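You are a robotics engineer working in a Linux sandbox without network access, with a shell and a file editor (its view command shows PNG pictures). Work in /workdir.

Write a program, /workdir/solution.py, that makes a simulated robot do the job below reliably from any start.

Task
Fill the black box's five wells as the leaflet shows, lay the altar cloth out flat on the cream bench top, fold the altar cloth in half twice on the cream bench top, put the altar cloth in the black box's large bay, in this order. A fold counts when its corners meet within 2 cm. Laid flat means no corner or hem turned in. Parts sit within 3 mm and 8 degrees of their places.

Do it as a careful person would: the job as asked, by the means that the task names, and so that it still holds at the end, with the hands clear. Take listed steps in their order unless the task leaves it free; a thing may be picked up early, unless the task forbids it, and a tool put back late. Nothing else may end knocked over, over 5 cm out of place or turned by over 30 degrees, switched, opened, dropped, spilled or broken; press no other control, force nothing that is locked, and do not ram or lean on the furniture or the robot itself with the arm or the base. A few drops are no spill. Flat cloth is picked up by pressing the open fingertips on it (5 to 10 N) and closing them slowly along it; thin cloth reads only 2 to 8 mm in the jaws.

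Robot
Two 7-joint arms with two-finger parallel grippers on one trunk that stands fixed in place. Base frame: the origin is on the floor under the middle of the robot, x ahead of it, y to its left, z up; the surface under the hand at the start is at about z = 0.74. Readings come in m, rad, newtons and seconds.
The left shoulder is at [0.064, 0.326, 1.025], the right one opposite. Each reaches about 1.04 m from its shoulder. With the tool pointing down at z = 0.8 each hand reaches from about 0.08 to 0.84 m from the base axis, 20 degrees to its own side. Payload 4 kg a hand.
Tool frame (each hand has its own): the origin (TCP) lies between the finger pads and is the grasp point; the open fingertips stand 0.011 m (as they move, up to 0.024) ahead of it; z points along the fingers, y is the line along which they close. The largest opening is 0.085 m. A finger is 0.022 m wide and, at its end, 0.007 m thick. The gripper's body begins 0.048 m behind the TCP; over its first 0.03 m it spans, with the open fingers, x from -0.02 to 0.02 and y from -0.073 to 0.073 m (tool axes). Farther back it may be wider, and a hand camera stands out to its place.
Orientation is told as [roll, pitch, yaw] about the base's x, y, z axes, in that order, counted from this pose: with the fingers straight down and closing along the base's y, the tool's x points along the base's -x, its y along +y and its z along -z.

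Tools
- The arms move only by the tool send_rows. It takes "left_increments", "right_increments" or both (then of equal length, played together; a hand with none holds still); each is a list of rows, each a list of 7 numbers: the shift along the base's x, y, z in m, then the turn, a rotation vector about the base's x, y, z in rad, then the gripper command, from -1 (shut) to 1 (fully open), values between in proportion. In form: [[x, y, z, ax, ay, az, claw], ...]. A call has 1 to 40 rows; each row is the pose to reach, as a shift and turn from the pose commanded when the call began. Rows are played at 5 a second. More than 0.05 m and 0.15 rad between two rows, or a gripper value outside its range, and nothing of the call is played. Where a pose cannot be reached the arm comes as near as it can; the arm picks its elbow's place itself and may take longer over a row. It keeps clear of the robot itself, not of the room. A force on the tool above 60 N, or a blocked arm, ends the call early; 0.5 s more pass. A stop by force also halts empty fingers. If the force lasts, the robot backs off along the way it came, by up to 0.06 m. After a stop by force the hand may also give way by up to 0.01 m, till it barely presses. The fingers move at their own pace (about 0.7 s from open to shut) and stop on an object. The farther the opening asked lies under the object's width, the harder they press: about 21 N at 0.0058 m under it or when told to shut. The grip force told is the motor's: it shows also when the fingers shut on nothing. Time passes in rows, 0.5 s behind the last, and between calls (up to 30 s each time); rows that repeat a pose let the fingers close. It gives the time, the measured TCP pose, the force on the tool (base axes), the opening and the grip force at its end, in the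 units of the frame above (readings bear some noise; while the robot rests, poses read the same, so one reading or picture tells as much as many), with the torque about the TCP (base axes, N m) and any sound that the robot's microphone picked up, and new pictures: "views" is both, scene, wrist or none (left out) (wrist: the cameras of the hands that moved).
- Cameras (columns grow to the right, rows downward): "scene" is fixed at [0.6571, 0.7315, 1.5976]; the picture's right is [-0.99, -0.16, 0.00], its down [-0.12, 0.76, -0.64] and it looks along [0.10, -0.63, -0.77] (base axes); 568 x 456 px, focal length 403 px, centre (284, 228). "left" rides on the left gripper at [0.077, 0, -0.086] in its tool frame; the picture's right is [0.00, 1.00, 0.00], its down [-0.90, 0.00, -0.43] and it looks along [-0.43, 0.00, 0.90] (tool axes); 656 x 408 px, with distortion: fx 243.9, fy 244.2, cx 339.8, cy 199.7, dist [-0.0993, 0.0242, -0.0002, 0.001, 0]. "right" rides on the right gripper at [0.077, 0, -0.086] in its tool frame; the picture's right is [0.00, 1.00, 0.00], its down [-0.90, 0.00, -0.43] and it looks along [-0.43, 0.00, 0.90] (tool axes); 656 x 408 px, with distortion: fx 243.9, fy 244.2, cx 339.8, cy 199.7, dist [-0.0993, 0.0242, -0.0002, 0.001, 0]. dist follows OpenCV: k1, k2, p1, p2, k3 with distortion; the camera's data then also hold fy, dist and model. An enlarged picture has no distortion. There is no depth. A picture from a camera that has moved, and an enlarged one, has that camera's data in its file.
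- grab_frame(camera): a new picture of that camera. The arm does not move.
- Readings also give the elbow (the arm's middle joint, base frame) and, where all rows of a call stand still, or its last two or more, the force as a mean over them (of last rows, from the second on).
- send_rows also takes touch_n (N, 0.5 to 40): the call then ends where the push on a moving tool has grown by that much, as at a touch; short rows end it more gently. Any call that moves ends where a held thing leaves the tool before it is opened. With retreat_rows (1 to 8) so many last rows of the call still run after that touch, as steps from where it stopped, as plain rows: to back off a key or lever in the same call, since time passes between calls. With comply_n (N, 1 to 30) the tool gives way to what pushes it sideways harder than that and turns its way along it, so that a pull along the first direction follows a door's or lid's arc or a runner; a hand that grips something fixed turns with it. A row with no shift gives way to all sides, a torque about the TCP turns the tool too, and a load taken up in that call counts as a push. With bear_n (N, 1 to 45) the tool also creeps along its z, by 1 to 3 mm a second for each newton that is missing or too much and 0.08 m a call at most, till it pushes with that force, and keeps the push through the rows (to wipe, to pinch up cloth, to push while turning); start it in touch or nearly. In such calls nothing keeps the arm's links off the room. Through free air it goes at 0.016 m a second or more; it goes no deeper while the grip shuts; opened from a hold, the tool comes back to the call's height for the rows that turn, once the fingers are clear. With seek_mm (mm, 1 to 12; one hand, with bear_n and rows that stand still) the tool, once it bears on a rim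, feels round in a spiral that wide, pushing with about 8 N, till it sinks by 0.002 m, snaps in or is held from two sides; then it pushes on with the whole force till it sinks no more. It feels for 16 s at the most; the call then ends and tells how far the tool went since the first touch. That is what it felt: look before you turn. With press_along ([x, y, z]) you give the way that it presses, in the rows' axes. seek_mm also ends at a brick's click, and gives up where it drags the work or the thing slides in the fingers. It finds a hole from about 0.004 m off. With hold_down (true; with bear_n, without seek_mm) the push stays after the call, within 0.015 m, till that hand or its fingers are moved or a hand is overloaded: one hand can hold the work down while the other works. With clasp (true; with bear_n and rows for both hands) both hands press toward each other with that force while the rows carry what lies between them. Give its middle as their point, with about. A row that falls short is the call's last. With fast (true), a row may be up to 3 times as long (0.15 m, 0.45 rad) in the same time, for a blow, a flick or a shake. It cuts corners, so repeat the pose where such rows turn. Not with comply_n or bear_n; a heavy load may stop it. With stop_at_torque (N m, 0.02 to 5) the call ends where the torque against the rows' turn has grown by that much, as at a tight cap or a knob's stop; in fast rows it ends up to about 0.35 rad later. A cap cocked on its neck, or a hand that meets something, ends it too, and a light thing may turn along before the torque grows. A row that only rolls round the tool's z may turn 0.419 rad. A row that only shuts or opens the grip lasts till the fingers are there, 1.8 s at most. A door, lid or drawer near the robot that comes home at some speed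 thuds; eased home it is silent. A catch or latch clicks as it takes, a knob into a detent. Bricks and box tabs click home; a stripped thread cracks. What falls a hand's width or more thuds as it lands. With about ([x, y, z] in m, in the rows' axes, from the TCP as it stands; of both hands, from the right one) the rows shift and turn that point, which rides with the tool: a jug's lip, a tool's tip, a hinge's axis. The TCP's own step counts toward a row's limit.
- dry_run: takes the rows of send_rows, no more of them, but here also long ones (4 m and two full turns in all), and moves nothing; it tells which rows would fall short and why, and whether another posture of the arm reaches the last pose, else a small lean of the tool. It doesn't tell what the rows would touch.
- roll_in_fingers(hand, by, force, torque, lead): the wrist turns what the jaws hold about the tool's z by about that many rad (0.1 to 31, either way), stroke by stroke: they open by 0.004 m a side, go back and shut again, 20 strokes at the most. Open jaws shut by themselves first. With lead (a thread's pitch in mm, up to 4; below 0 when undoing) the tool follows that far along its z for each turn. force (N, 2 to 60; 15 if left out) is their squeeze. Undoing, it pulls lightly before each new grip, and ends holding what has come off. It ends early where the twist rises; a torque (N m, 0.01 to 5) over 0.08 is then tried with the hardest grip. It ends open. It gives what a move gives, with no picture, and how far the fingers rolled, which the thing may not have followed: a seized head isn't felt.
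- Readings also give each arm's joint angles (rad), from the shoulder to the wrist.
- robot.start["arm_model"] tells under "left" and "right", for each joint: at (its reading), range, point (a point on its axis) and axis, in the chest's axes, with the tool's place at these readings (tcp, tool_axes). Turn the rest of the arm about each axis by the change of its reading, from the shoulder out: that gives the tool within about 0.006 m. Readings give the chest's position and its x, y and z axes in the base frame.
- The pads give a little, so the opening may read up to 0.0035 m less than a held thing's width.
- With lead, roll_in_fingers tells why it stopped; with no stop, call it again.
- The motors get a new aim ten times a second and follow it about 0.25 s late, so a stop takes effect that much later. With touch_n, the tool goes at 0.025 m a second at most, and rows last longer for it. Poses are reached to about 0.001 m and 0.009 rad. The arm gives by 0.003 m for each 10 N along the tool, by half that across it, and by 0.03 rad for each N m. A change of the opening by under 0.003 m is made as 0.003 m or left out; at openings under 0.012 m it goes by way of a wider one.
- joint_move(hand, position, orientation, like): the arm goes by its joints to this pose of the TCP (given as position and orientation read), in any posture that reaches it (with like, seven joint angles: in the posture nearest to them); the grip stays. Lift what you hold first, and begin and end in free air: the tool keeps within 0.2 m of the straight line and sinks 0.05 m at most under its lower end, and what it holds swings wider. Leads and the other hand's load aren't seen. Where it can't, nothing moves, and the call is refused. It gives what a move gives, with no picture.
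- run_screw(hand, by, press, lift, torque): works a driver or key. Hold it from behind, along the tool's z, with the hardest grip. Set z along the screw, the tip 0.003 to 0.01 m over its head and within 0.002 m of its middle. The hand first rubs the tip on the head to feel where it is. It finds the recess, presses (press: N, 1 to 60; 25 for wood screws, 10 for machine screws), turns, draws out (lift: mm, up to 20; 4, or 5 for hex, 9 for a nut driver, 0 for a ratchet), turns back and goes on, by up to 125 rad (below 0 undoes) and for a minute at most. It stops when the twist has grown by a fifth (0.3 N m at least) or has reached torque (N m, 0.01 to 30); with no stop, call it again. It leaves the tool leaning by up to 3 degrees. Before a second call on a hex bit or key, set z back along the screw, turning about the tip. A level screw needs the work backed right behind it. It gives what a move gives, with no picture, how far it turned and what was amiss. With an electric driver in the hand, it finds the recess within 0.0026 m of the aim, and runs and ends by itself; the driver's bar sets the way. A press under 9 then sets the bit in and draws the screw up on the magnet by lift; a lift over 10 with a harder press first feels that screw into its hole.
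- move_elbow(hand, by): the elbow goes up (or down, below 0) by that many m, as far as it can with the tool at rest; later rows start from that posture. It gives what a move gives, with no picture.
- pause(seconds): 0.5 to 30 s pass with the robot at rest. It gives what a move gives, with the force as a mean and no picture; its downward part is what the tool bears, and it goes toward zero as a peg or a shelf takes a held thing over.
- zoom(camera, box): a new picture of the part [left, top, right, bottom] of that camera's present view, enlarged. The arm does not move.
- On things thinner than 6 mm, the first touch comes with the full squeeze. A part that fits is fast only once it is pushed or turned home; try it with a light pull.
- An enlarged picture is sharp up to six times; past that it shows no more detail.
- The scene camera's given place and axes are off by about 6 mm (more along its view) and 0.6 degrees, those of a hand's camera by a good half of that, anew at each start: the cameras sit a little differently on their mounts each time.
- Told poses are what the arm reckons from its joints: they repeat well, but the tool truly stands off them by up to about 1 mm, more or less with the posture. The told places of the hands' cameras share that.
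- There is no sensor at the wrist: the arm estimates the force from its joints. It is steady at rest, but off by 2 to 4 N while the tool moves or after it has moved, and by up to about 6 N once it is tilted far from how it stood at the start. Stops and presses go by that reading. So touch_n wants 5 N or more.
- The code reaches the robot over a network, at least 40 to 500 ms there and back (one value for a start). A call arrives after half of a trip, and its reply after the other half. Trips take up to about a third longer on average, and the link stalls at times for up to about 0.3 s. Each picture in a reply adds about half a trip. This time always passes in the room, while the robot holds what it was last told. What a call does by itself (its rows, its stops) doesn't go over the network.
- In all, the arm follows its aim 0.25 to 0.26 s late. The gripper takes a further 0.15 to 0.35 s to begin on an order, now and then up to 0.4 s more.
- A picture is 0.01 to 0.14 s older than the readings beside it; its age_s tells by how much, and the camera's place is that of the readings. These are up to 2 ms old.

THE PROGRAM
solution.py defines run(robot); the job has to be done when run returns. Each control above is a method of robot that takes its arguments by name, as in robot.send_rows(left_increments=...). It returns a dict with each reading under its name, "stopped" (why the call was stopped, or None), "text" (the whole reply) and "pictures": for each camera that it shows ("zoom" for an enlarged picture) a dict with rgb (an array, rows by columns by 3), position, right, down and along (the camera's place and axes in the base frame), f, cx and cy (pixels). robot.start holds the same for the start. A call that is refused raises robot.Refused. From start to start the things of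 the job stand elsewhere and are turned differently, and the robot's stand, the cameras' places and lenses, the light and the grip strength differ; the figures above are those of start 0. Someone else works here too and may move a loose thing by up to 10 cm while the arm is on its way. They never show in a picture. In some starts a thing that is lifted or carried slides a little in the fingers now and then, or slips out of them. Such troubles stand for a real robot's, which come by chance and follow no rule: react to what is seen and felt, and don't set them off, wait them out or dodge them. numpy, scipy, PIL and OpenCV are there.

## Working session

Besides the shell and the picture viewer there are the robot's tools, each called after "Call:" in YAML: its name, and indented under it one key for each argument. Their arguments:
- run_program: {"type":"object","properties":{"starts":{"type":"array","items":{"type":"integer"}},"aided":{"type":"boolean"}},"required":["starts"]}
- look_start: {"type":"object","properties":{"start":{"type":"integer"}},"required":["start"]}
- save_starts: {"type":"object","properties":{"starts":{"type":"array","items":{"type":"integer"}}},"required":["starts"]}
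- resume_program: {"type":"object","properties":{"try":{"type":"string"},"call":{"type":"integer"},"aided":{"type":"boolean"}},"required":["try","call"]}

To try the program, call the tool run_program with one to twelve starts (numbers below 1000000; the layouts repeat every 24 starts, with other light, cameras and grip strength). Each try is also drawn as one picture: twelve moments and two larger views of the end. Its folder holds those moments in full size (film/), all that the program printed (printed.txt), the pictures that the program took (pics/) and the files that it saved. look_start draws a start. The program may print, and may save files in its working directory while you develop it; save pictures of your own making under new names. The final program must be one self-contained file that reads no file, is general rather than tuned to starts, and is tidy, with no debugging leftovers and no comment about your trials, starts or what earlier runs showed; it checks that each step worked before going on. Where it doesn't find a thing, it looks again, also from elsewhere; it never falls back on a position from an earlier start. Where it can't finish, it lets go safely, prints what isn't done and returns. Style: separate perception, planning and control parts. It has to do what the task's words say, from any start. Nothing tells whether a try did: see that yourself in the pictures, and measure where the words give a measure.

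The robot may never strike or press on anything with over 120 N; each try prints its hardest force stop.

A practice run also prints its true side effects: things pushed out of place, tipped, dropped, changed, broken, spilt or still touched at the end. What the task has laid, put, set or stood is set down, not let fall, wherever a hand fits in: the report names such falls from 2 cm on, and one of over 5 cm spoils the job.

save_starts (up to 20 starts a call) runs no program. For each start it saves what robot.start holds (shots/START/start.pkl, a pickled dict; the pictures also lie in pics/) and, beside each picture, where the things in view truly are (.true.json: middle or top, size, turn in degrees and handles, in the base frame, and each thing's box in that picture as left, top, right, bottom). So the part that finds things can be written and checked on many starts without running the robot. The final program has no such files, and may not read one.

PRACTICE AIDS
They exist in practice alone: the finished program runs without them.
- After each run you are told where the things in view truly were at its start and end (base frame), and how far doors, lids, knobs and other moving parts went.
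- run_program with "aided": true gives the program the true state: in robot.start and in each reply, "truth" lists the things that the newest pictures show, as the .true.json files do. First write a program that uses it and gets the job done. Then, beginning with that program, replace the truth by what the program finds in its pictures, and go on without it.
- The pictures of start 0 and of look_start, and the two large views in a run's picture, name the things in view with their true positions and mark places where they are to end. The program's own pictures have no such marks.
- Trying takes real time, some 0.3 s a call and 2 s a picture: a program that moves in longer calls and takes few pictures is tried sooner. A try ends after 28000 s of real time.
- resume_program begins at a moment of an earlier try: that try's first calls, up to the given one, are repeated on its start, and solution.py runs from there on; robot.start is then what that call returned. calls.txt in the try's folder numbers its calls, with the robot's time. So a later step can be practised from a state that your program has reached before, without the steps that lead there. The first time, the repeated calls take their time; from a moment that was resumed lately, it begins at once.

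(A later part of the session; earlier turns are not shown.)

```bash
cd /workdir; cat src/f2_plan_cloth*
```

```text
# ======================================================================================
# Planning: the cloth
# ======================================================================================

TOUCH_Z = 0.765     # of the TCP when the fingertips stand on the bench
HELD_BELOW = 0.018  # from the TCP down to the pinched cloth
TIGHT, ROOMY = 0.004, 0.02  # reach to spare for a move to be made now, and for one that is only foreseen
OVER_CLOTH, ARMS_BERTH = 0.85, 0.04
CORNER_INSET, CORNER_LEAN = 0.035, 0.35
MOSTLY_OPEN = 0.64  # a share of the cloth that no doubled one shows
WIPE_INSET, WIPE_BEYOND, WIPE_LEANS = 0.028, 0.003, (0.25, 0.38, 0.5, 0.65, 0.8)


@dataclass(frozen=True)
class Sweep:
    """How held cloth is lifted and laid down again."""
    lift: tuple       # the held line's shift toward the trailing side, and its height, before it travels
    waypoints: tuple  # its distance from where it ends, its height, the hands' tilt, and their further swing for reach
    lead: float       # the laid cloth reaches from this far before the held line
    trail: float      # to this far behind it
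    width: float
    border: float     # bench left free before it


# Just after the hem has met the bench the way down is shallow, so that the hem trails and is not turned under.
HANG = Sweep((0.0, 1.0), ((0.42, 1.2, 0.3, 1.1), (0.4, 1.165, 0.3, 1.1), (0.35, 1.14, 0.3, 1.1), (0.2, 0.99, 0.3, 0.8),
                          (0.05, 0.82, 0.15, 0.5), (0.0, 0.773, 0.0, 0.5)), 0.03, 0.39, 0.22, 0.05)
SPREAD = Sweep((0.0, 0.95), ((0.32, 1.075, 0.5, 1.0), (0.31, 1.05, 0.5, 1.0), (0.27, 1.033, 0.5, 1.0), (0.16, 0.925, 0.4, 0.8),
                             (0.05, 0.808, 0.15, 0.4), (0.0, 0.771, 0.0, 0.3)), 0.025, 0.291, 0.316, 0.025)
UNFURL = Sweep((0.0, 0.95), ((0.27, 1.02, 0.3, 1.0), (0.26, 0.985, 0.3, 1.0), (0.22, 0.965, 0.3, 1.0), (0.14, 0.895, 0.25, 0.8),
                             (0.05, 0.805, 0.1, 0.5), (0.0, 0.772, 0.0, 0.4)), 0.02, 0.22, 0.44, 0.02)


@dataclass(frozen=True)
class Flap:
    """A part of the cloth that is slid out over the bench's edge, to be taken by its faces."""
    ends: tuple    # choices of the corners round the flap, with those opposite
    length: float  # of the cloth between the jaws
    play: float    # it may overhang by this much more


HEM = Flap((([0, 1], [3, 2]), ([1, 2], [0, 3]), ([2, 3], [1, 0]), ([3, 0], [2, 1])), 0.019, 0.012)
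SHORT_END = Flap((([3, 0], [2, 1]), ([2, 1], [3, 0])), 0.019, 0.007)
OPEN_CORNER = Flap((([0], [2]),), 0.036, 0.009)
EDGE_TILT, EDGE_OPEN, EDGE_GAP, EDGE_DIP = 1.0, 0.07, 0.004, 0.043
HEM_SEAT = 0.13                          # from the middle of a hem to each hand
HEM_BEND, END_BEND = 0.016, 0.016        # a flap that is let go falls this much further than its held length
SLIDE_LAG, SLIDE_LAG_TURN = 0.003, 0.03  # of the cloth behind the fingertips that slide it
HALF_Z, QUARTER_Z = BENCH_Z + 0.005, BENCH_Z + 0.008


@dataclass
class Carry:
    """The poses {hand: pose} for taking a flap, lifting it, laying it down and drawing away with this opening;
    and where the cloth then lies."""
    grip: list
    lift: list
    lay: list
    leave: list
    opening: float
    patch: np.ndarray

    @classmethod
    def along(cls, routes, lifts, opening, patch):
        """From each hand's poses: five for the grip, so many for the lift, the rest but two for laying down."""
        poses = [dict(zip(routes, together)) for together in zip(*routes.values())]
        return cls(poses[:5], poses[5:5 + lifts], poses[5 + lifts:-2], poses[-2:], opening, patch)


def tipped(way, angle):
    """The turn that swings downward fingers toward this bearing."""
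    return turn(-angle * heading(way + PI / 2))


def by_tips(point, way, tilt, side, splay=0.0, opening=0.0):
    """The pose with the lower fingertip at the point. The fingers tilt toward `way` and close in that upright plane,
    unless they have taken the flap turned aside by `splay`."""
    axes = tipped(way, tilt - EDGE_TILT) @ tipped(way + splay, EDGE_TILT) @ tool(way + splay + side * PI / 2)
    return point + opening / 2 * np.sign(axes[2, 1]) * axes[:, 1] - (0.024 - 1.6 * opening ** 2) * axes[:, 2], axes


def edge_grip(hand, lip, side, splay, margin):
    """The poses that bring the lower finger in under the flap, raise it and shut the jaws; or None."""
    grip = [by_tips(lip.point(ahead, 0, lip.origin[2] + rise), lip.yaw, EDGE_TILT, side, splay, opening)
            for ahead, rise, opening in ((-0.035, 0.02, EDGE_OPEN), (-0.035, -EDGE_DIP, EDGE_OPEN),
                                         (0, -EDGE_DIP, EDGE_OPEN), (0, 0, EDGE_OPEN), (0, 0.003, 0.0))]
    return grip if all(spare_reach(hand, *pose) > margin for pose in grip) else None


def tips_route(hand, stations, side, splay, margin, **limits):
    """The poses for these stations (point, way, least tilt, greatest tilt), or None if one is out of reach."""
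    route = [next((pose for pose in (by_tips(point, way, tilt, side, splay) for tilt in np.arange(least, most + 0.01, 0.05))
                   if spare_reach(hand, *pose, **limits) > margin), None) for point, way, least, most in stations]
    return route if all(route) else None


def hands_apart(poses, berth=0.015):
    """Whether the two arms with their hands and cameras keep this far from each other, uncrossed."""
    if len(poses) < 2:
        return True
    balls = []
    for hand in HANDS:
        at, axes = poses[hand]
        wrist = at - WRIST_TO_TCP * axes[:, 2]
        elbow = wrist - FOREARM * forearm_way(wrist - SHOULDER[hand])
        balls.append(np.vstack([np.linspace(wrist, elbow, 6), np.linspace(elbow, SHOULDER[hand], 7)[1:3],
                                at - np.outer((0.05, 0.12, 0.18, 0.24), axes[:, 2]), at + axes @ CAMERA_SEAT]))
    radii = np.array([0.053] * 8 + [0.04, 0.042, 0.048, 0.048, 0.03])
    gaps = np.linalg.norm(balls[0][:, None] - balls[1], axis=-1) - radii[:, None] - radii
    return gaps.min() > berth and balls[0][0, 1] > balls[1][0, 1] - 0.04


@dataclass
class Pinch:
    """Where the fingers gather a ridge of cloth, the bearing of the ridge on the camera's side and the lean along it."""
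    point: np.ndarray
    facing: float
    lean: float

    def pose(self, z=TOUCH_Z):
        return at_height(self.point, z), tool(self.facing, self.lean)


def pinches_along(hand, point, ridge, leans, margin):
    """The pinches in reach whose fingers lean along the ridge by these angles; the camera stays on the upper side."""
    options = [Pinch(point, wrap(ridge + flip), lean * np.cos(flip)) for lean in leans for flip in (0.0, PI)]
    return [pinch for pinch in options if pinch.lean > -0.2 and reaches(hand, *pinch.pose(), margin)]


@dataclass
class Hold:
    """The pinches {hand: Pinch} that hold the cloth, and a frame on their line that heads the way it is to trail."""
    pinches: dict
    line: Frame

    def poses(self, line, z, tilt, slack, margin):
        """The hands' poses with the held line brought to `line` at this height, or None."""
        poses = {}
        for hand, pinch in self.pinches.items():
            point = line.point(*self.line.local(pinch.point), z - HELD_BELOW)
            held = -HELD_BELOW * pinch.pose()[1][2]
            axes = tipped(line.yaw, tilt) @ tool(pinch.facing + line.yaw - self.line.yaw, pinch.lean)
            swings = (tipped(bearing(point - SHOULDER[hand]), swing) @ axes for swing in np.arange(0, slack + 0.01, 0.1))
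            poses[hand] = next(((point - swung @ held, swung) for swung in swings
                                if spare_reach(hand, point - swung @ held, swung) > margin), None)
            if not poses[hand]:
                return None
        return poses if hands_apart(poses) else None

    def route(self, goal, sweep, margin):
        """The hands' poses from the lift on until the cloth is laid with its held line on `goal`, or None."""
        back, top, tilt, slack = sweep.waypoints[0]
        swing, lifted = wrap(goal.yaw - self.line.yaw), self.line.point(sweep.lift[0], 0, 0)
        stations = [(Frame((1 - share) * lifted + share * goal.point(back, 0, 0), self.line.yaw + share * swing),
                     top if share else sweep.lift[1], share * tilt, slack)
                    for share in np.linspace(0, 1, 3 + int(abs(swing) / 0.45))[:-1]]
        stations += [(Frame(goal.point(back, 0, 0), goal.yaw), *rest) for back, *rest in sweep.waypoints]
        route = []
        for station in reversed(stations):
            route.insert(0, self.poses(*station, margin))
            if not route[0]:
                return None
        return route


@dataclass(frozen=True)
class Stretch:
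    """A way to hang the cloth from two corners."""
    span: float   # between the hands when the cloth is taut
    splay: float  # between each corner's bisector and the way the cloth trails
    sweep: Sweep

    def hold(self, pinches, corners, width):
        """The hold on the corners {hand: Corner}, the left one as seen along the trail first, with the hands this far apart."""
        first, second = (pinches[hand].point for hand in corners)
        line, square = Frame((first + second) / 2, bearing(second - first) + PI / 2), {}
        for (hand, corner), side in zip(corners.items(), (1, -1)):
            flipped = np.cos(pinches[hand].facing - corner.inward) < 0
            square[hand] = Pinch(line.point(0, side * width / 2, 0), line.yaw - side * self.splay + PI * flipped,
                                 0.0 if flipped else CORNER_LEAN)
        return Hold(square, line)


BY_EDGE, BY_DIAGONAL = Stretch(0.245, PI / 4, SPREAD), Stretch(0.375, PI / 2, UNFURL)


def footprint(goal, sweep, trail=None):
    """The laid cloth's corners, counter-clockwise from the left end of the held side."""
    lead, trail, half = -sweep.lead, trail or sweep.trail, sweep.width / 2
    return np.array([goal.point(*corner, goal.origin[2]) for corner in ((lead, half), (lead, -half), (trail, -half), (trail, half))])


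class Layout:
    """Plans where on the bench the cloth is worked, so that each later step stays in reach."""

    def __init__(self, bench, box, box_hand, usual, berth=ARMS_BERTH):
        """With `usual`, only the leans of the hands that suit each step best are tried."""
        self.bench, self.box, self.box_hand, self.usual, self.berth = bench, box, box_hand, usual, berth
        self.places, self.foreseen = {}, {}

    def leans(self, best, others):
        return best if self.usual else best + others

    def side_by_side(self, poses):
        """Whether both hands can come down to these poses together."""
        return all(hands_apart({hand: (at_height(at, z), axes) for hand, (at, axes) in poses.items()}, self.berth)
                   for z in (TOUCH_Z, OVER_CLOTH))

    def is_free(self, quad, border=0.01, gap=0.04):
        """Whether the four-sided patch lies on the bench's front half, this far from its edge and from the box."""
        rim = np.vstack([np.linspace(a, b, 8) for a, b in zip(quad, np.roll(quad, 1, 0))])
        wells = np.array([well_of(self.box, part) for part in PARTS])
        aheads = self.bench.local(rim)[:, 0]
        return (border < aheads.min() and aheads.max() < 0.38 and box_clearance(self.box, rim).min() > gap
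                and np.linalg.norm(rim[:, None] - wells, axis=-1).min() > 0.11)

    def is_clear(self, point):
        """Whether fingertips can press here: on the bench beside the box, or well inside its bay."""
        return (0.012 < self.bench.local(point)[0] < 0.38 and box_clearance(self.box, point) > 0.05
                or np.abs(self.box.local(point)).max() < BAY_HALF - 0.055)

    def goals(self, sweep):
        """Free places for the held line, those first that lie near the robot with the cloth trailing away from it."""
        if sweep not in self.places:
            options, depth = [], sweep.lead + sweep.trail
            for quarter, ahead, left in itertools.product(range(4), (0.0, 0.035, 0.08), np.arange(-0.6, 0.61, 0.03)):
                way = self.bench.yaw + quarter * PI / 2
                middle = self.bench.point(sweep.border + ahead + (sweep.width if quarter % 2 else depth) / 2, left, BENCH_Z)
                goal = Frame(middle + (sweep.lead - depth / 2) * heading(way), way)
                if self.is_free(footprint(goal, sweep, max(sweep.trail, sweep.waypoints[1][0]))):
                    options.append((abs(middle[1]) + 2 * ahead + 0.2 * abs(wrap(way)), goal))
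            self.places[sweep] = [goal for _, goal in sorted(options, key=lambda option: option[0])]
        return self.places[sweep]

    def allows(self, step, quad):
        """Whether a later step could be planned, with reach to spare, for cloth that lies on this patch."""
        key = step, quad.round(3).tobytes()
        if key not in self.foreseen:
            self.foreseen[key] = bool(step(self, quad, ROOMY))
        return self.foreseen[key]

    def lay(self, hold, sweep):
        """A goal and the route that lays the held cloth there, or None."""
        if hold.poses(hold.line, sweep.lift[1], 0.0, sweep.waypoints[0][3], TIGHT):
            for goal in self.goals(sweep):
                route = hold.route(goal, sweep, TIGHT)
                if route:
                    return goal, route
        return None

    def landing(self, point):
        """Places where hanging cloth can be set down, the nearest to this point first."""
        spots = self.bench.grid([0.1], np.arange(-0.5, 0.51, 0.03), BENCH_Z)[0]
        return sorted(spots, key=lambda spot: span(spot, point) + (box_clearance(self.box, spot) < 0.18))

    # ---- spreading

    def corner_pinches(self, hand, corner):
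        point = corner.point + CORNER_INSET * heading(corner.inward)
        return [pinch for askew in (0.0, 0.5, -0.5) if self.is_clear(point) for pinch in
                pinches_along(hand, point, corner.inward + askew, (CORNER_LEAN, 0.1, 0.6, -0.35, -0.6), TIGHT)]

    def stretch(self, stretch, first, second):
        """Which hand takes which of the two corners, and how: (stretch, {hand: Corner}, {hand: Pinch}) or None."""
        for hands in sorted(itertools.permutations(HANDS), key=lambda hands: (second.point - first.point)[1] * OUTWARD[hands[0]]):
            corners = dict(zip(hands, (first, second)))
            for pair in itertools.product(*(self.corner_pinches(hand, corners[hand])[:4] for hand in hands)):
                pinches = dict(zip(hands, pair))
                hold = stretch.hold(pinches, corners, stretch.span)
                if (self.side_by_side({hand: pinch.pose() for hand, pinch in pinches.items()})
                        and all(turns_freely(hand, pinches[hand], hold.pinches[hand]) for hand in hands)
                        and hold.poses(hold.line, 0.86, 0.0, 0.6, TIGHT) and self.lay(hold, stretch.sweep)):
                    return stretch, corners, pinches
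        return None

    def by_edge(self, outline, attempt):
        """The most promising stretch between neighbouring corners. Later attempts draw lots between close ones,
        so that none repeats for ever."""
        corners = outline.triangle() or [corner for corner in outline.corners()
                                         if corner.merit > 0.4 and outline.share > MOSTLY_OPEN]
        lots = np.random.default_rng(attempt)
        pairs = [(first, second) for first, second in zip(corners, corners[1:] + corners[:1])
                 if 0.24 < span(first.point, second.point) < CLOTH_SIDE + 0.015]
        pairs.sort(key=lambda pair: -pair[0].merit - pair[1].merit - 0.1 * attempt * lots.random()
                   - 0.2 * np.sin(self.bench.yaw - bearing(pair[1].point - pair[0].point)))
        return next(filter(None, (self.stretch(BY_EDGE, *pair) for pair in pairs)), None)

    def by_diagonal(self, outline):
        """The stretch between the ends of a cloth that lies so long that these must be opposite corners.
        The triangle is to point at the robot, for then it opens away from it."""
        ends = sorted(outline.tips(outline.farthest), key=lambda end: self.bench.local(end.point)[1])
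        return self.stretch(BY_DIAGONAL, *ends) if span(ends[0].point, ends[1].point) > 0.368 else None

    def choose_one(self, outline, attempt):
        """The hold on a corner, or failing that on any clear place, with the goal and route that lay the cloth out."""
        lots = np.random.default_rng(attempt)
        corners = sorted(outline.corners(), key=lambda corner: -corner.merit - 0.1 * attempt * lots.random())
        inside = [Corner(outline.middle + share * (point - outline.middle), bearing(outline.middle - point), 0.0)
                  for share in (0.3, 0.7) for point in outline.points[::30]]
        for corner in corners + inside:
            for hand in sorted(HANDS, key=lambda hand: span(corner.point, SHOULDER[hand])):
                for pinch in self.corner_pinches(hand, corner)[:1]:
                    hold = Hold({hand: pinch}, Frame(pinch.point, corner.inward))
                    plan = self.lay(hold, HANG)
                    if plan:
                        return hold, *plan
        return None

    def wipe(self, hand, corner, goal, least_lean=0.0):
        """The poses that slide the corner under the fingertips until it lies like the goal, or None."""
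        ends = [end.point + WIPE_INSET * heading(end.inward) for end in (corner, goal)]
        swing, poses = np.clip(wrap(goal.inward - corner.inward), -1.2, 1.2), []
        for share in np.linspace(0, 1, 4):
            at = at_height((1 - share) * ends[0] + share * ends[1], TOUCH_Z)
            away, facing = bearing(at - SHOULDER[hand]), bearing(ends[0] - SHOULDER[hand]) + (share - 0.5) * swing
            leaning = (tipped(away, lean) @ tool(facing) for lean in WIPE_LEANS if lean >= least_lean and self.is_clear(at))
            poses.append(next(((at, axes) for axes in leaning if reaches(hand, at, axes, TIGHT)), None))
        return poses if all(poses) else None

    def wipes(self, moves):
        """Hands for the first of these moves (corner, goal) that one can make, and for a second along with it."""
        alone = [(hand, move) for move in moves for hand in sorted(HANDS, key=lambda hand: span(move[1].point, SHOULDER[hand]))
                 if self.wipe(hand, *move)]
        if not alone:
            return None
        hand, first = alone[0]
        leans = sorted(itertools.product((0.0, 0.5, 0.8), repeat=2), key=sum)
        for second in (move for move in moves if move is not first):
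            orders = sorted(itertools.permutations(HANDS), key=lambda hands: (second[1].point - first[1].point)[1] * OUTWARD[hands[0]])
            for least, hands in itertools.product(leans, orders):
                wipes = {hand: self.wipe(hand, *move, lean) for hand, move, lean in zip(hands, (first, second), least)}
                if all(wipes.values()) and all(self.side_by_side(dict(zip(wipes, poses))) for poses in zip(*wipes.values())):
                    return wipes
        return {hand: self.wipe(hand, *first)}

    def draw_out(self, outline):
        """The wipe that draws a plain, outlying corner of the heap along the bench, to the side where there is room."""
        left = self.bench.local(outline.middle)[1]
        side = np.sign(self.bench.local(self.box.origin)[1] + 0.45 - left)
        outlying = [(corner.merit + 5 * out, corner) for corner in outline.corners()
                    for out in [side * (self.bench.local(corner.point)[1] - left)] if out > 0.03 and corner.merit > 0.6]
        for (_, corner), length in itertools.product(sorted(outlying, key=lambda option: -option[0]), (0.3, 0.25, 0.2)):
            goal = self.bench.point(0.16, left + side * length, BENCH_Z)
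            wipes = self.wipes([(corner, Corner(goal, bearing(outline.middle - goal), 1.0))])
            if wipes:
                return wipes
        return None

    def square_up(self, outline):
        """The wipes that bring two corners onto a square that can be folded: those that lie far off, or else
        the two opposite ones that most need drawing apart."""
        corners = outline.four_corners()
        if not corners:
            return None
        points = np.array([corner.point for corner in corners])
        near = self.bench.local(points.mean(0))[1]
        for left in sorted(np.arange(-0.6, 0.61, 0.015), key=lambda left: abs(left - near)):
            square = footprint(Frame(self.bench.point(SPREAD.border + SPREAD.lead, left, BENCH_Z), self.bench.yaw), SPREAD)
            if self.is_free(square) and self.allows(Layout.slide_flat, square):
                square = in_order_of(points, square)
                outward = (square - square.mean(0)) / span(square[0], square.mean(0))
                ways = np.linalg.norm(square - points, axis=1)
                gains = ((square - points) * outward).sum(1) + 0.3 * ways
                order = np.argsort(-ways if np.sort(ways)[-2] > 0.1 else -gains - 100 * (gains + np.roll(gains, 2)))
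                return self.wipes([(corners[k], Corner(square[k] + WIPE_BEYOND * outward[k], bearing(-outward[k]), 1.0))
                                   for k in order])
        return None

    # ---- folding

    def slide(self, quad, middle, swing, margin):
        """The hand and poses that slide the stack under the fingertips to this place and turn it so far; or None."""
        start, left = quad.mean(0), self.bench.local(middle)[1]
        pivots = [(start + middle) / 2] * int(abs(swing) < 0.3)
        pivots += [self.bench.point(span(quad[0], start), left + shift, BENCH_Z) for shift in (0, 0.04, -0.04, 0.08, -0.08)]
        shares = np.r_[0, np.linspace(0.15, 1, 1 + int(abs(swing) / 0.4)), 1] * (swing + SLIDE_LAG_TURN * np.tanh(10 * swing))
        for leans, pivot in itertools.product(((0.0,), (0.0, 0.15, -0.15, 0.3, -0.3, 0.45)), pivots):
            points = [start, *[pivot] * (len(shares) - 2), middle + SLIDE_LAG * unit(at_height(middle - pivot, 0) + 1e-9)]
            if not all(self.is_free(moved(quad, *station), -0.06, 0.02) for station in list(zip(points, shares))[1:]):
                continue
            for hand, aside in itertools.product(sorted(HANDS, key=lambda hand: span(pivot, SHOULDER[hand])), (0, 0.5, -0.5)):
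                facing = bearing(pivot - SHOULDER[hand]) - 0.25 * OUTWARD[hand] - swing / 2 + aside
                poses = [next((pose for pose in (pressing(point, facing + share, lean) for lean in leans)
                               if reaches(hand, *pose, margin)), None) for point, share in zip(points, shares)]
                if all(poses):
                    return hand, poses
        return None

    def slide_out(self, quad, flap, then, margin, best=0):
        """The slide that makes the flap overhang, if possible its end `best`, where the step `then` can follow;
        and the patch after it. Or None."""
        options, here = [], self.bench.local(quad.mean(0))[1]
        overhang = flap.length + EDGE_GAP + flap.play / 2 - 0.003
        for (end, (near, far)), left in itertools.product(enumerate(flap.ends), np.r_[here, np.arange(-0.6, 0.61, 0.02)]):
            tip, back = quad[near].mean(0), quad[far].mean(0)
            across = bearing(quad[near[1]] - quad[near[0]]) + PI / 2 if flap is HEM else bearing(back - tip)
            swing = wrap(self.bench.yaw - across)
            middle = self.bench.point(span(tip, back) / 2 - overhang, left, BENCH_Z)
            options.append((abs(left - here) + 2 * (end != best), middle, swing))
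        for _, middle, swing in sorted(options, key=lambda option: option[0]):
            patch = moved(quad, middle, swing)
            slide = self.is_free(patch, -0.06, 0.025) and then(self, patch, margin + 0.008) and self.slide(quad, middle, swing, margin)
            if slide:
                return *slide, patch
        return None

    def slide_flat(self, quad, margin):
        return self.slide_out(quad, HEM, Layout.first_fold, margin, HEM.ends.index(self.nearest_end(quad, HEM)))

    def slide_half(self, quad, margin, best=0):
        return self.slide_out(quad, SHORT_END, Layout.second_fold, margin, best)

    def slide_quarter(self, quad, margin):
        return self.slide_out(quad, OPEN_CORNER, Layout.stow, margin)

    def nearest_end(self, quad, flap):
        return min(flap.ends, key=lambda ends: self.bench.local(quad[ends[0]].mean(0))[0])

    def lip(self, flap, tip, back, splay=0.0):
        """If the cloth from `back` to `tip` overhangs as the flap should: a frame where the fingertips meet on it."""
        way, depth = bearing(back - tip), -self.bench.local(tip)[0] - EDGE_GAP
        if abs(wrap(way - self.bench.yaw)) > 0.12 or not -0.006 < depth - flap.length < flap.play:
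            return None
        held = min(depth - 0.011 * abs(np.sin(splay)), flap.length)
        return Frame(at_height(tip + held * heading(way), BENCH_Z + 0.002), way)

    def double(self, hand, flap, tip, back, bend, splay, margin):
        """One hand's poses that take the overhanging tip, lay it on the point `back` and draw away; or None."""
        lip, side = self.lip(flap, tip, back, splay), -OUTWARD[hand]
        if not lip:
            return None
        crease, arm = span(lip.origin, back) - CLOTH_SIDE / 2, CLOTH_SIDE / 2 - span(tip, lip.origin) - bend
        stations = [(lip.point(crease + ahead * arm, 0, back[2] + rise * arm), lip.yaw, tilt, tilt + 0.25)
                    for ahead, rise, tilt in ((-0.63, 0.68, 0.7), (0, 1.05, 0.3), (0.63, 0.65, 0.25), (1, 0.115, 0.25))]
        grip = edge_grip(hand, lip, side, splay, margin)
        route = grip and tips_route(hand, stations, side, splay, margin + 0.02)
        if not route:
            return None
        at, axes = route[-1]
        return grip + route + [(at + ahead * heading(lip.yaw) + rise * UP, axes) for ahead, rise in ((0.02, 0.008), (0.03, 0.05))]

    def first_fold(self, quad, margin):
        """The carry that lays the overhanging hem on the opposite one, or None. The crease joins the patch's first two corners."""
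        hem, back = (quad[corners] for corners in self.nearest_end(quad, HEM))
        routes = {}
        for hand in HANDS:
            seats = [side.mean(0) + OUTWARD[hand] * HEM_SEAT * unit(side[0] - side[1]) for side in (hem, back)]
            splays = self.leans((0.0, 0.1, 0.2), (0.3, 0.4, -0.15, -0.3))
            routes[hand] = next(filter(None, (self.double(hand, HEM, *seats, HEM_BEND, OUTWARD[hand] * splay, margin)
                                              for splay in splays)), None)
            if not routes[hand]:
                return None
        patch = np.vstack([(hem + back) / 2, back[::-1]])
        carry = Carry.along(routes, 2, 0.04, patch + (HALF_Z - patch[0, 2]) * UP)
        return carry if all(map(hands_apart, carry.grip + carry.lift + carry.lay)) else None

    def second_fold(self, quad, margin):
        """The carry that lays the half's overhanging end on its other one, or None. All layers end at the patch's first corner."""
        near, far = self.nearest_end(quad, SHORT_END)
        tip, back = quad[near].mean(0), quad[far].mean(0)
        creased = (quad[[1, 3]] + quad[[0, 2]]) / 2
        patch = np.array([quad[3], quad[0], *creased] if 3 in far else [quad[2], *creased[::-1], quad[1]])
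        for hand in sorted(HANDS, key=lambda hand: span(tip, SHOULDER[hand])):
            route = self.double(hand, SHORT_END, tip, back, END_BEND, 0.0, margin + 0.01)
            if route:
                return Carry.along({hand: route}, 2, 0.04, patch + (QUARTER_Z - patch[0, 2]) * UP)
        return None

    def stow(self, quad, margin):
        """The carry that takes the quarter by its first corner and trails it across the bay toward the wells; or None."""
        hand, lip = self.box_hand, self.lip(OPEN_CORNER, quad[0], quad[2])
        if not lip:
            return None
        side = max((1, -1), key=lambda side: np.cos(self.box.yaw + side * 0.75 * PI - self.bench.yaw))
        bay = Frame(self.box.origin, self.box.yaw + side * 0.75 * PI)
        stations = [(lip.point(0.05, 0, 0.847), lip.yaw, 0.75, 0.9), (lip.point(0.11, 0, 0.98), lip.yaw, 0.45, 0.8)]
        stations += [(bay.point(ahead, 0, z), bay.yaw, tilt, tilt + slack) for ahead, z, tilt, slack in (
            (0.07, 0.98, 0.45, 0.45), (0.1, 0.93, 0.45, 0.45), (0.084, 0.908, 0.45, 0.4), (0.036, 0.86, 0.45, 0.3),
            (-0.012, 0.806, 0.4, 0.2), (-0.053, 0.764, 0.3, 0.1))]
        grip, route = edge_grip(hand, lip, side, 0.0, margin), tips_route(hand, stations, side, 0.0, margin, most_twist=2.95)
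        if not (grip and route):
            return None
        leave = [(route[-1][0] + rise * UP, route[-1][1]) for rise in (0.008, 0.07)]
        return Carry.along({hand: grip + route + leave}, 3, 0.025, moved(quad + 0.005 * UP, bay.origin, bay.yaw - lip.yaw))


def pressing(point, facing, lean):
    """The pose whose wide open fingertips stand on either side of the point."""
    return at_height(point - 0.017 * np.sin(lean) * heading(facing), TOUCH_Z), tool(facing, lean)


def turns_freely(hand, before, after):
    """Whether the wrist gets from one pinch's facing to the other's the short way round."""
    return abs(free_facing(hand, *before.pose(), before.facing) - free_facing(hand, *after.pose(), after.facing)) < PI
```

```bash
cd /workdir; cat src/i_cloth* src/j_run*
```

```text
# ======================================================================================
# Control: the cloth
# ======================================================================================

PINCH_OPEN, WIPE_OPEN, HELD_OPENING = 0.042, 0.013, 0.0008
DOWNWARD = [0, 0, -1]
CLOTH_STEPS = ("lay the cloth flat", "fold it once", "fold it again", "put it in the bay")


class Cloth:
    """Lays the cloth flat, folds it twice and puts it in the bay."""

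    def __init__(self, arms, eyes, wells):
        self.arms, self.eyes, self.wells = arms, eyes, wells
        self.bench, self.place, self.outline = wells.bench, None, None
        self.berth, self.lifted, self.done = ARMS_BERTH, False, 0

    def plan(self, step, *args):
        """What a planning step of Layout gives with the usual leans, or else with any."""
        plans = (step(Layout(self.bench, self.wells.box, self.wells.hand, usual, self.berth), *args) for usual in (True, False))
        return next(filter(None, plans), None)

    # ---- looking

    def bring(self, poses, height, opening=FULL_OPEN, then=None):
        """Bring these open hands to their poses by way of this height, and any other hand out of their way,
        in postures from which the paths `then` can follow. If two hands do not get there, later plans give them more room."""
        arms = self.arms

        def paths(goals):
            return {hand: [Step(at_height(arms.place(hand), max(arms.place(hand)[2], height))),
                           Step(*goals.get(hand, rest_pose(hand)), opening)] for hand in HANDS}

        def arrive():
            return arms.move(paths(poses)) and (not then or arms.could(then))

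        rows = arms.poses(paths(poses))
        direct = all(hands_apart({"left": left[:2], "right": right[:2]}) for left, right in zip(*rows.values()))
        if direct and arrive():
            return True
        log("by way of rest", direct)  # DEV
        if not arms.move(paths({})) or direct or then:
            for hand in HANDS:
                arms.reset_posture(hand, *rest_pose(hand))
        if arrive():
            return True
        self.berth += 0.015 * (len(poses) > 1)
        log("BERTH", self.berth)  # DEV
        return False

    def look_down(self, target, distance, z):
        """The outline as a hand sees it from above, if possible the hand whose camera is calibrated."""
        hands = sorted(HANDS, key=lambda hand: hand != self.wells.hand)
        for leans, hand in itertools.product(((PLUMB_LEAN, 0.6), (0.75, 0.9, 1.05)), hands):
            pose = viewpoint(hand, target, distance, (self.bench.yaw, bearing(target - SHOULDER[hand])), leans, 0.25)
            if pose:
                self.bring({hand: pose}, OVER_PARTS)
                outline = find_cloth(self.eyes.look(hand, rebalance=True), z)
                if outline and self.bench.local(outline.middle)[0] < 0.38:
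                    return find_cloth(self.eyes.close_up(hand, outline.points, 0.025), z)
                break
        return None

    def survey(self, distance=0.48, z=BENCH_Z + 0.002):
        """The cloth's outline, seen whole from above."""
        others = [self.bench.point(0.18, left, BENCH_Z) for left in (0.32, 0.0, 0.55, -0.3)]
        for target in others if self.place is None else [self.place, *others]:
            for _ in range(3):
                outline = self.look_down(at_height(target, BENCH_Z), distance, z)
                if not outline:
                    break
                self.outline, self.place = outline, outline.middle
                show(self.arms, "survey")  # DEV
                if span(target, self.place) < (0.1 if outline.sure.mean() > 0.93 else 0.03):
                    return outline
                target = self.place
        raise Failed("the cloth was not found")

    def measure(self, model, open_corners=(), play=0.014):
        """The corners of the cloth if it lies neatly on a patch like the model, or None."""
        return neat_quad(self.survey(0.14 + sides_of(model).mean(), model[0, 2]), model, open_corners, play)

    def locate(self, model):
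        """The corners of the cloth, which should have the model's shape and may overhang; None if it has another."""
        self.place = model.mean(0)
        if sides_of(model).min() < 0.75 * CLOTH_SIDE:
            return fit_patch(self.survey(0.3, model[0, 2]), model, self.bench)
        outline = self.survey()
        log("flat still?", lies_flat(outline), outline.share, outline.departures(outline.quad()).max(), outline.sure.mean(), outline.quad()[:, :2])  # DEV
        return outline.quad() if outline.share > 0.9 and outline.departures(outline.quad()).max() < 0.012 else None

    # ---- handling

    def hover(self, pinches):
        return self.bring({hand: pinch.pose(OVER_CLOTH) for hand, pinch in pinches.items()}, OVER_CLOTH)

    def holds(self, hands):
        return all(self.arms.asked[hand] < 0.01 and HELD_OPENING < self.arms.opening(hand) < 0.02 for hand in hands)

    def press(self, poses, opening):
        """Set the open fingertips on the cloth."""
        arms = self.arms
        if not arms.move({hand: [Step(at_height(at, 0.812), axes, opening), Step(at_height(at, 0.776))]
                          for hand, (at, axes) in poses.items()}):
            return False
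        arms.move({hand: [Step(at_height(at, 0.755 - 1.6 * opening ** 2))] for hand, (at, _) in poses.items()}, touch_n=6)
        return True

    def ease(self, hands, rise):
        self.arms.move({hand: [Step(self.arms.place(hand) + rise * UP, rows=2), Step()] for hand in hands})
        log("eased", [self.arms.opening(h) for h in hands])  # DEV
        return self.holds(hands)

    def pinch(self, pinches, force=9, rise=0.01):
        """Gather a ridge of cloth in each of these hands. True if all of them hold one."""
        if not self.press({hand: pinch.pose() for hand, pinch in pinches.items()}, PINCH_OPEN):
            return False
        self.arms.move({hand: [Step(rows=4), Step(opening=0.0, rows=4), Step()] for hand in pinches},
                       bear_n=force, press_along=DOWNWARD)
        return self.ease(pinches, rise)

    def follow(self, route, speed=0.03):
        """Play a route of poses. True if the cloth is still held at its end."""
        paths = {hand: [Step(*poses[hand]) for poses in route] for hand in route[0]}
        return self.arms.move(paths, speed=speed) and self.holds(paths)

    def release(self, hands, opening=0.032):
        arms = self.arms
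        arms.move({hand: [Step(opening=opening), Step(rows=2), Step(arms.place(hand) - 0.07 * arms.axes(hand)[:, 2])]
                   for hand in hands})
        show(arms, "released")  # DEV

    def lay(self, hold, goal, route, sweep):
        """Lift the held cloth, lay it down along the route and let go. True if it was held to the end."""
        count, self.lifted = len(sweep.waypoints) - 1, True
        if not self.follow(route[:-count], 0.04):
            return False
        show(self.arms, "hang"); DEBUG and [self.eyes.look(h) for h in route[0]]  # DEV
        if not self.follow(route[-count:]):
            return False
        show(self.arms, "laid"); DEBUG and [self.eyes.look(h) for h in route[0]]  # DEV
        self.place = footprint(goal, sweep).mean(0)
        self.release(hold.pinches)
        return True

    def set_down(self):
        """Bring whatever the hands still hold down to the bench, and open them."""
        arms = self.arms
        holding = [hand for hand in HANDS if self.holds([hand])]
        empty = [hand for hand in HANDS if arms.asked[hand] < 0.06 and hand not in holding and arms.place(hand)[2] < 0.83]
        if empty:
            self.release(empty, PINCH_OPEN)
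        if holding and min(arms.place(hand)[2] for hand in holding) > 0.8:
            for hand in set(HANDS) - set(holding):
                arms.go(hand, Step(*rest_pose(hand), FULL_OPEN))
            middle = np.mean([arms.place(hand) for hand in holding], 0)
            self.place = self.plan(Layout.landing, middle)[0]
            for z, options in ((middle[2] - 0.3 * (middle[2] - 0.8), {}), (0.8, {}), (0.775, {"touch_n": 8})):
                shift = at_height(self.place, z) - np.mean([arms.place(hand) for hand in holding], 0)
                arms.move({hand: [Step(arms.place(hand) + shift)] for hand in holding}, speed=0.03, **options)
        if holding:
            self.release(holding, PINCH_OPEN)

    # ---- laying flat

    def spread(self, stretch, corners, pinches):
        """Take two corners, draw the cloth taut between them, let it hang and lay it out."""
        arms = self.arms
        log("spread", stretch.span, {h: (p.point[:2].round(3).tolist(), round(p.facing, 2), round(p.lean, 2)) for h, p in pinches.items()})  # DEV
        if not (self.hover(pinches) and self.pinch(pinches)):
            return
        widths = min(span(*(pinch.point for pinch in pinches.values())), stretch.span - 0.045), stretch.span
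        holds = (stretch.hold(pinches, corners, width) for width in widths)
        slack, taut = (hold.poses(hold.line, 0.86, 0.0, 0.6, 0) for hold in holds)
        if not (slack and taut and self.follow([slack])):
            return
        arms.move({hand: [Step(*pose)] for hand, pose in taut.items()}, touch_n=7)
        width = stretch.span - sum(span(arms.place(hand), pose[0]) for hand, pose in taut.items())
        log("stretched", width, [arms.force(h) for h in HANDS], [arms.opening(h) for h in HANDS]); show(arms)  # DEV
        hold = stretch.hold(pinches, corners, width)
        plan = self.holds(HANDS) and self.plan(Layout.lay, hold, stretch.sweep)
        if plan:
            self.lay(hold, *plan, stretch.sweep)

    def hang_out(self, outline, attempt):
        """Let the cloth hang so that its folds fall out. From one hand it comes to lie long, from its two ends
        as a triangle, and from two neighbouring corners open."""
        pair = self.plan(Layout.by_edge, outline, attempt) or self.plan(Layout.by_diagonal, outline)
        single = not pair and self.plan(Layout.choose_one, outline, attempt)
        if pair:
            self.spread(*pair)
        elif not single:
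            raise Failed("the cloth lies out of reach")
        elif self.hover(single[0].pinches) and self.pinch(single[0].pinches):
            self.lay(*single, HANG)
        self.set_down()

    def wipe(self, wipes):
        """Slide corners over the bench under the fingertips."""
        arms, starts = self.arms, {hand: poses[0] for hand, poses in wipes.items()}
        log("wipe", {h: (p[0][0][:2].round(3).tolist(), p[-1][0][:2].round(3).tolist()) for h, p in wipes.items()})  # DEV
        above = {hand: (at_height(at, OVER_CLOTH), axes) for hand, (at, axes) in starts.items()}
        strokes = {hand: [Step(*pose) for pose in poses] + [Step(at_height(poses[-1][0], OVER_CLOTH))] for hand, poses in wipes.items()}
        if self.bring(above, OVER_CLOTH, WIPE_OPEN, strokes) and self.press(starts, WIPE_OPEN):
            arms.move({hand: [Step(rows=3)] + [Step(at_height(at, arms.place(hand)[2]), axes) for at, axes in poses[1:]]
                       for hand, poses in wipes.items()}, speed=0.02, bear_n=7, press_along=DOWNWARD)
            show(arms, "wiped")  # DEV
            self.place = self.place + np.mean([poses[-1][0] - poses[0][0] for poses in wipes.values()], 0) / 2

    def lay_flat(self):
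        """Returns the cloth's corners once it lies flat where it can be folded."""
        widest, stalls = 0.0, 0
        for attempt in range(24):
            outline = self.survey()
            log("flat?", lies_flat(outline), "%.2f" % (outline.area / CLOTH_SIDE ** 2), "dep %.3f" % outline.departures(outline.quad()).max(), " ".join("(%.0f %.0f m%.1f)" % (*1000 * c.point[:2], c.merit) for c in outline.corners()))  # DEV
            quad = outline.quad()
            if lies_flat(outline) and self.bench.local(quad)[:, 0].min() > 0.004 and self.plan(Layout.slide_flat, quad, TIGHT):
                return quad
            share = outline.share
            widest, stalls = max(widest, share), 0 if share > widest + 0.02 else stalls + 1
            wipes = (stalls < (3 if share > 0.75 else 2) and (share > MOSTLY_OPEN or not self.lifted)
                     and self.plan(Layout.square_up if share > 0.52 else Layout.draw_out, outline))
            if wipes:
                self.wipe(wipes)
            else:
                self.hang_out(outline, attempt)
                widest = 0.0
        raise Failed("the cloth would not lie flat")

    # ---- folding and stowing

    def slide(self, hand, poses):
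        """Slide the stack over the bench under the open fingertips."""
        arms, (at, axes) = self.arms, poses[0]
        if self.bring({hand: (at_height(at, OVER_CLOTH), axes)}, OVER_CLOTH, EDGE_OPEN) and self.press({hand: poses[0]}, EDGE_OPEN):
            steps = [Step(at_height(at, arms.place(hand)[2]), axes) for at, axes in poses[1:]]
            arms.go(hand, Step(rows=2), *steps, Step(), speed=0.02, spin=0.12, bear_n=6, press_along=DOWNWARD)
            log("slid", hand, arms.place(hand) - poses[-1][0], arms.force(hand))  # DEV
            arms.go(hand, Step(arms.place(hand) + 0.05 * UP, rows=2))
            show(arms, "slid")  # DEV

    def take_flap(self, carry):
        """Shut the jaws on the faces of the overhanging flap. True if they hold it."""
        arms, (before, low, under, raised, shut) = self.arms, carry.grip
        above = {hand: (at_height(at, OVER_CLOTH), axes) for hand, (at, axes) in before.items()}
        if not self.bring(above, OVER_CLOTH, EDGE_OPEN):
            return False
        if arms.move({hand: [Step(*before[hand]), Step(*low[hand]), Step(*under[hand], rows=2), Step(*raised[hand], rows=3), Step()]
                      for hand in above}):
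            DEBUG and [self.eyes.look(hand) for hand in above]  # DEV
            arms.move({hand: [Step(*shut[hand], 0.0, rows=6), Step(rows=2)] for hand in above})
        log("flap", [(hand, arms.opening(hand), arms.force(hand)) for hand in above]); show(arms)  # DEV
        if self.holds(above):
            return True
        arms.move({hand: [Step(opening=EDGE_OPEN, rows=3), Step(*before[hand]), Step(*above[hand])] for hand in above})
        return False

    def carry_flap(self, quad, slide_step, carry_step):
        """Slide the cloth until a flap overhangs, and carry it by that as the planning step says.
        Returns the patch where it should then lie, or None."""
        for _ in range(6):
            carry = self.plan(carry_step, quad, TIGHT)
            log("carry", carry_step.__name__, carry and list(carry.grip[0]), self.bench.local(quad))  # DEV
            if carry and self.take_flap(carry):
                return self.finish(carry, quad, carry_step)
            if not carry:
                slide = self.plan(slide_step, quad, TIGHT)
                if not slide:
                    return None
                hand, poses, quad = slide
                self.slide(hand, poses)
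            quad = self.locate(quad)
            if quad is None:
                return None
        return None

    def finish(self, carry, quad, carry_step):
        """Lift the held flap, lay it down and let go. Returns the patch where the cloth should then lie, or None."""
        arms, held = self.arms, self.follow(carry.lift, 0.028)
        show(arms, "lifted %s" % held); DEBUG and [self.eyes.look(hand) for hand in carry.grip[0]]  # DEV
        if held and carry_step is Layout.stow and self.wells.note_box(self.eyes.look(self.wells.hand)):
            log("box seen", self.wells.box)  # DEV
            carry = self.plan(carry_step, quad, 0.0) or carry
            carry.lay.insert(0, carry.lift[-1])
        held = held and self.follow(carry.lay, 0.02)
        show(arms, "laid %s" % held); DEBUG and [self.eyes.look(hand) for hand in carry.grip[0]]  # DEV
        if held:
            self.place, (first, last) = carry.patch.mean(0), carry.leave
            arms.move({hand: [Step(), Step(opening=0.014), Step(rows=3), Step(*first[hand], carry.opening, rows=4), Step(),
                              Step(*last[hand], rows=3), Step(at_height(last[hand][0], OVER_PARTS))] for hand in first})
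        self.set_down()
        for hand in carry.grip[0]:
            arms.reset_posture(hand, *rest_pose(hand))
        show(arms, "left")  # DEV
        return carry.patch if held else None

    def find_edge_again(self):
        """Measure the bench's edge with the calibrated camera."""
        hand = self.wells.hand
        for left in (0.0, -0.15, -0.3):
            pose = viewpoint(hand, self.bench.point(0.05, left, BENCH_Z), 0.3, (self.bench.yaw,))
            if pose and self.bring({hand: pose}, OVER_PARTS):
                bench = find_bench([self.eyes.look(hand)])
                log("edge", self.bench, bench)  # DEV
                if bench and span(bench.origin, self.bench.origin) < 0.03:
                    self.bench = bench
                    return

    def fold(self, quad, slide_step, fold_step, open_corners):
        """Returns the folded cloth's corners if it lies neatly and the upper layer does not reach beyond the lower, or None."""
        patch = self.carry_flap(quad, slide_step, fold_step)
        quad = None if patch is None else self.measure(patch, open_corners)
        log("beyond", quad is not None and beyond(patch, quad[open_corners]))  # DEV
        return quad if quad is not None and beyond(patch, quad[open_corners]).max() < 0.022 else None

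    def first_fold(self, flat):
        return self.fold(flat, Layout.slide_flat, Layout.first_fold, [2, 3])

    def second_fold(self, half):
        """The lower layer takes the longer way round the new crease, so the end is taken at which it stands out."""
        best = np.argmax([self.outline.ledge(*half[near], 0.14)[1] for near, _ in SHORT_END.ends])
        log("ledges", np.array([self.outline.ledge(*half[near], 0.14) for near, _ in SHORT_END.ends]))  # DEV
        return self.fold(half, functools.partial(Layout.slide_half, best=best), Layout.second_fold, [0])

    def stow(self, quarter):
        """Returns the quarter's corners if it lies neatly in the bay, or None."""
        self.wells.find_box_again()
        patch = self.carry_flap(quarter, Layout.slide_quarter, Layout.stow)
        quad = None if patch is None else self.measure(patch, [0], 0.026)
        return quad if quad is not None and np.abs(self.wells.box.local(quad)).max() < BAY_HALF + 0.003 else None

    def fold_and_stow(self):
        """Go through the steps, and begin anew whenever one has not come out well."""
        self.arms.reset_posture(self.wells.hand, *rest_pose(self.wells.hand))
        self.find_edge_again()
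        for _ in range(4):
            self.done = 0
            quad = self.lay_flat()
            for step in (self.first_fold, self.second_fold, self.stow):
                self.done += 1
                DEBUG and STOP == self.done - 1 and 1 / 0  # DEV
                quad = step(quad)
                if quad is None:
                    break
            else:
                self.done += 1
                return self.wells.check(self.eyes.look(self.wells.hand))
            log("AGAIN after", self.done)  # DEV
        raise Failed("the cloth would not stay neatly folded")


# ======================================================================================
# The job
# ======================================================================================

def look_for_bench(arms, eyes):
    """The bench's frame, from the first pictures or else from looks ahead."""
    bench = find_bench([eyes.view(hand, eyes.lens[hand]) for hand in HANDS])
    for hand in HANDS:
        arms.reset_posture(hand, *rest_pose(hand))
    for lean, facing in ((PLUMB_LEAN, 0.0), (0.8, 0.5), (0.8, -0.5)):
        if not bench:
            arms.move({hand: [Step(rest_pose(hand)[0], tool(facing, lean))] for hand in HANDS})
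            bench = find_bench([eyes.look(hand, rebalance=True) for hand in HANDS])
    if not bench:
        raise Failed("the bench was not found")
    return bench


def withdraw(arms):
    """Set down what the hands still hold, open them and bring them clear."""
    for hand in HANDS:
        if arms.asked[hand] < 0.01 and arms.opening(hand) > HELD_OPENING:
            arms.go(hand, Step(at_height(arms.place(hand), TOUCH_Z)), touch_n=7)
            arms.go(hand, Step(opening=min(FULL_OPEN, arms.opening(hand) + 0.02), rows=3))
        arms.travel(hand, *rest_pose(hand), OVER_PARTS, FULL_OPEN)


def run(robot):
    arms = Arms(robot)
    _ARMS[0] = arms  # DEV
    eyes, wells, cloth = Eyes(robot, arms), None, None
    try:
        wells = Wells(arms, eyes, look_for_bench(arms, eyes))
        wells.fill()
        cloth = Cloth(arms, eyes, wells)
        cloth.fold_and_stow()
    except (Failed, robot.Refused) as trouble:
        print("Stopped:", trouble)
    if cloth:
        cloth.set_down()
    withdraw(arms)
    undone = [f"seat the {part.name}" for part in PARTS if not wells or part not in wells.seated]
    undone += CLOTH_STEPS[cloth.done if cloth else 0:]
    print("Not done: " + "; ".join(undone) if undone else "The job is done.")
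    show(arms, "end"); log("cpu", _time.process_time(), "real", _time.time() - _T0)  # DEV
```

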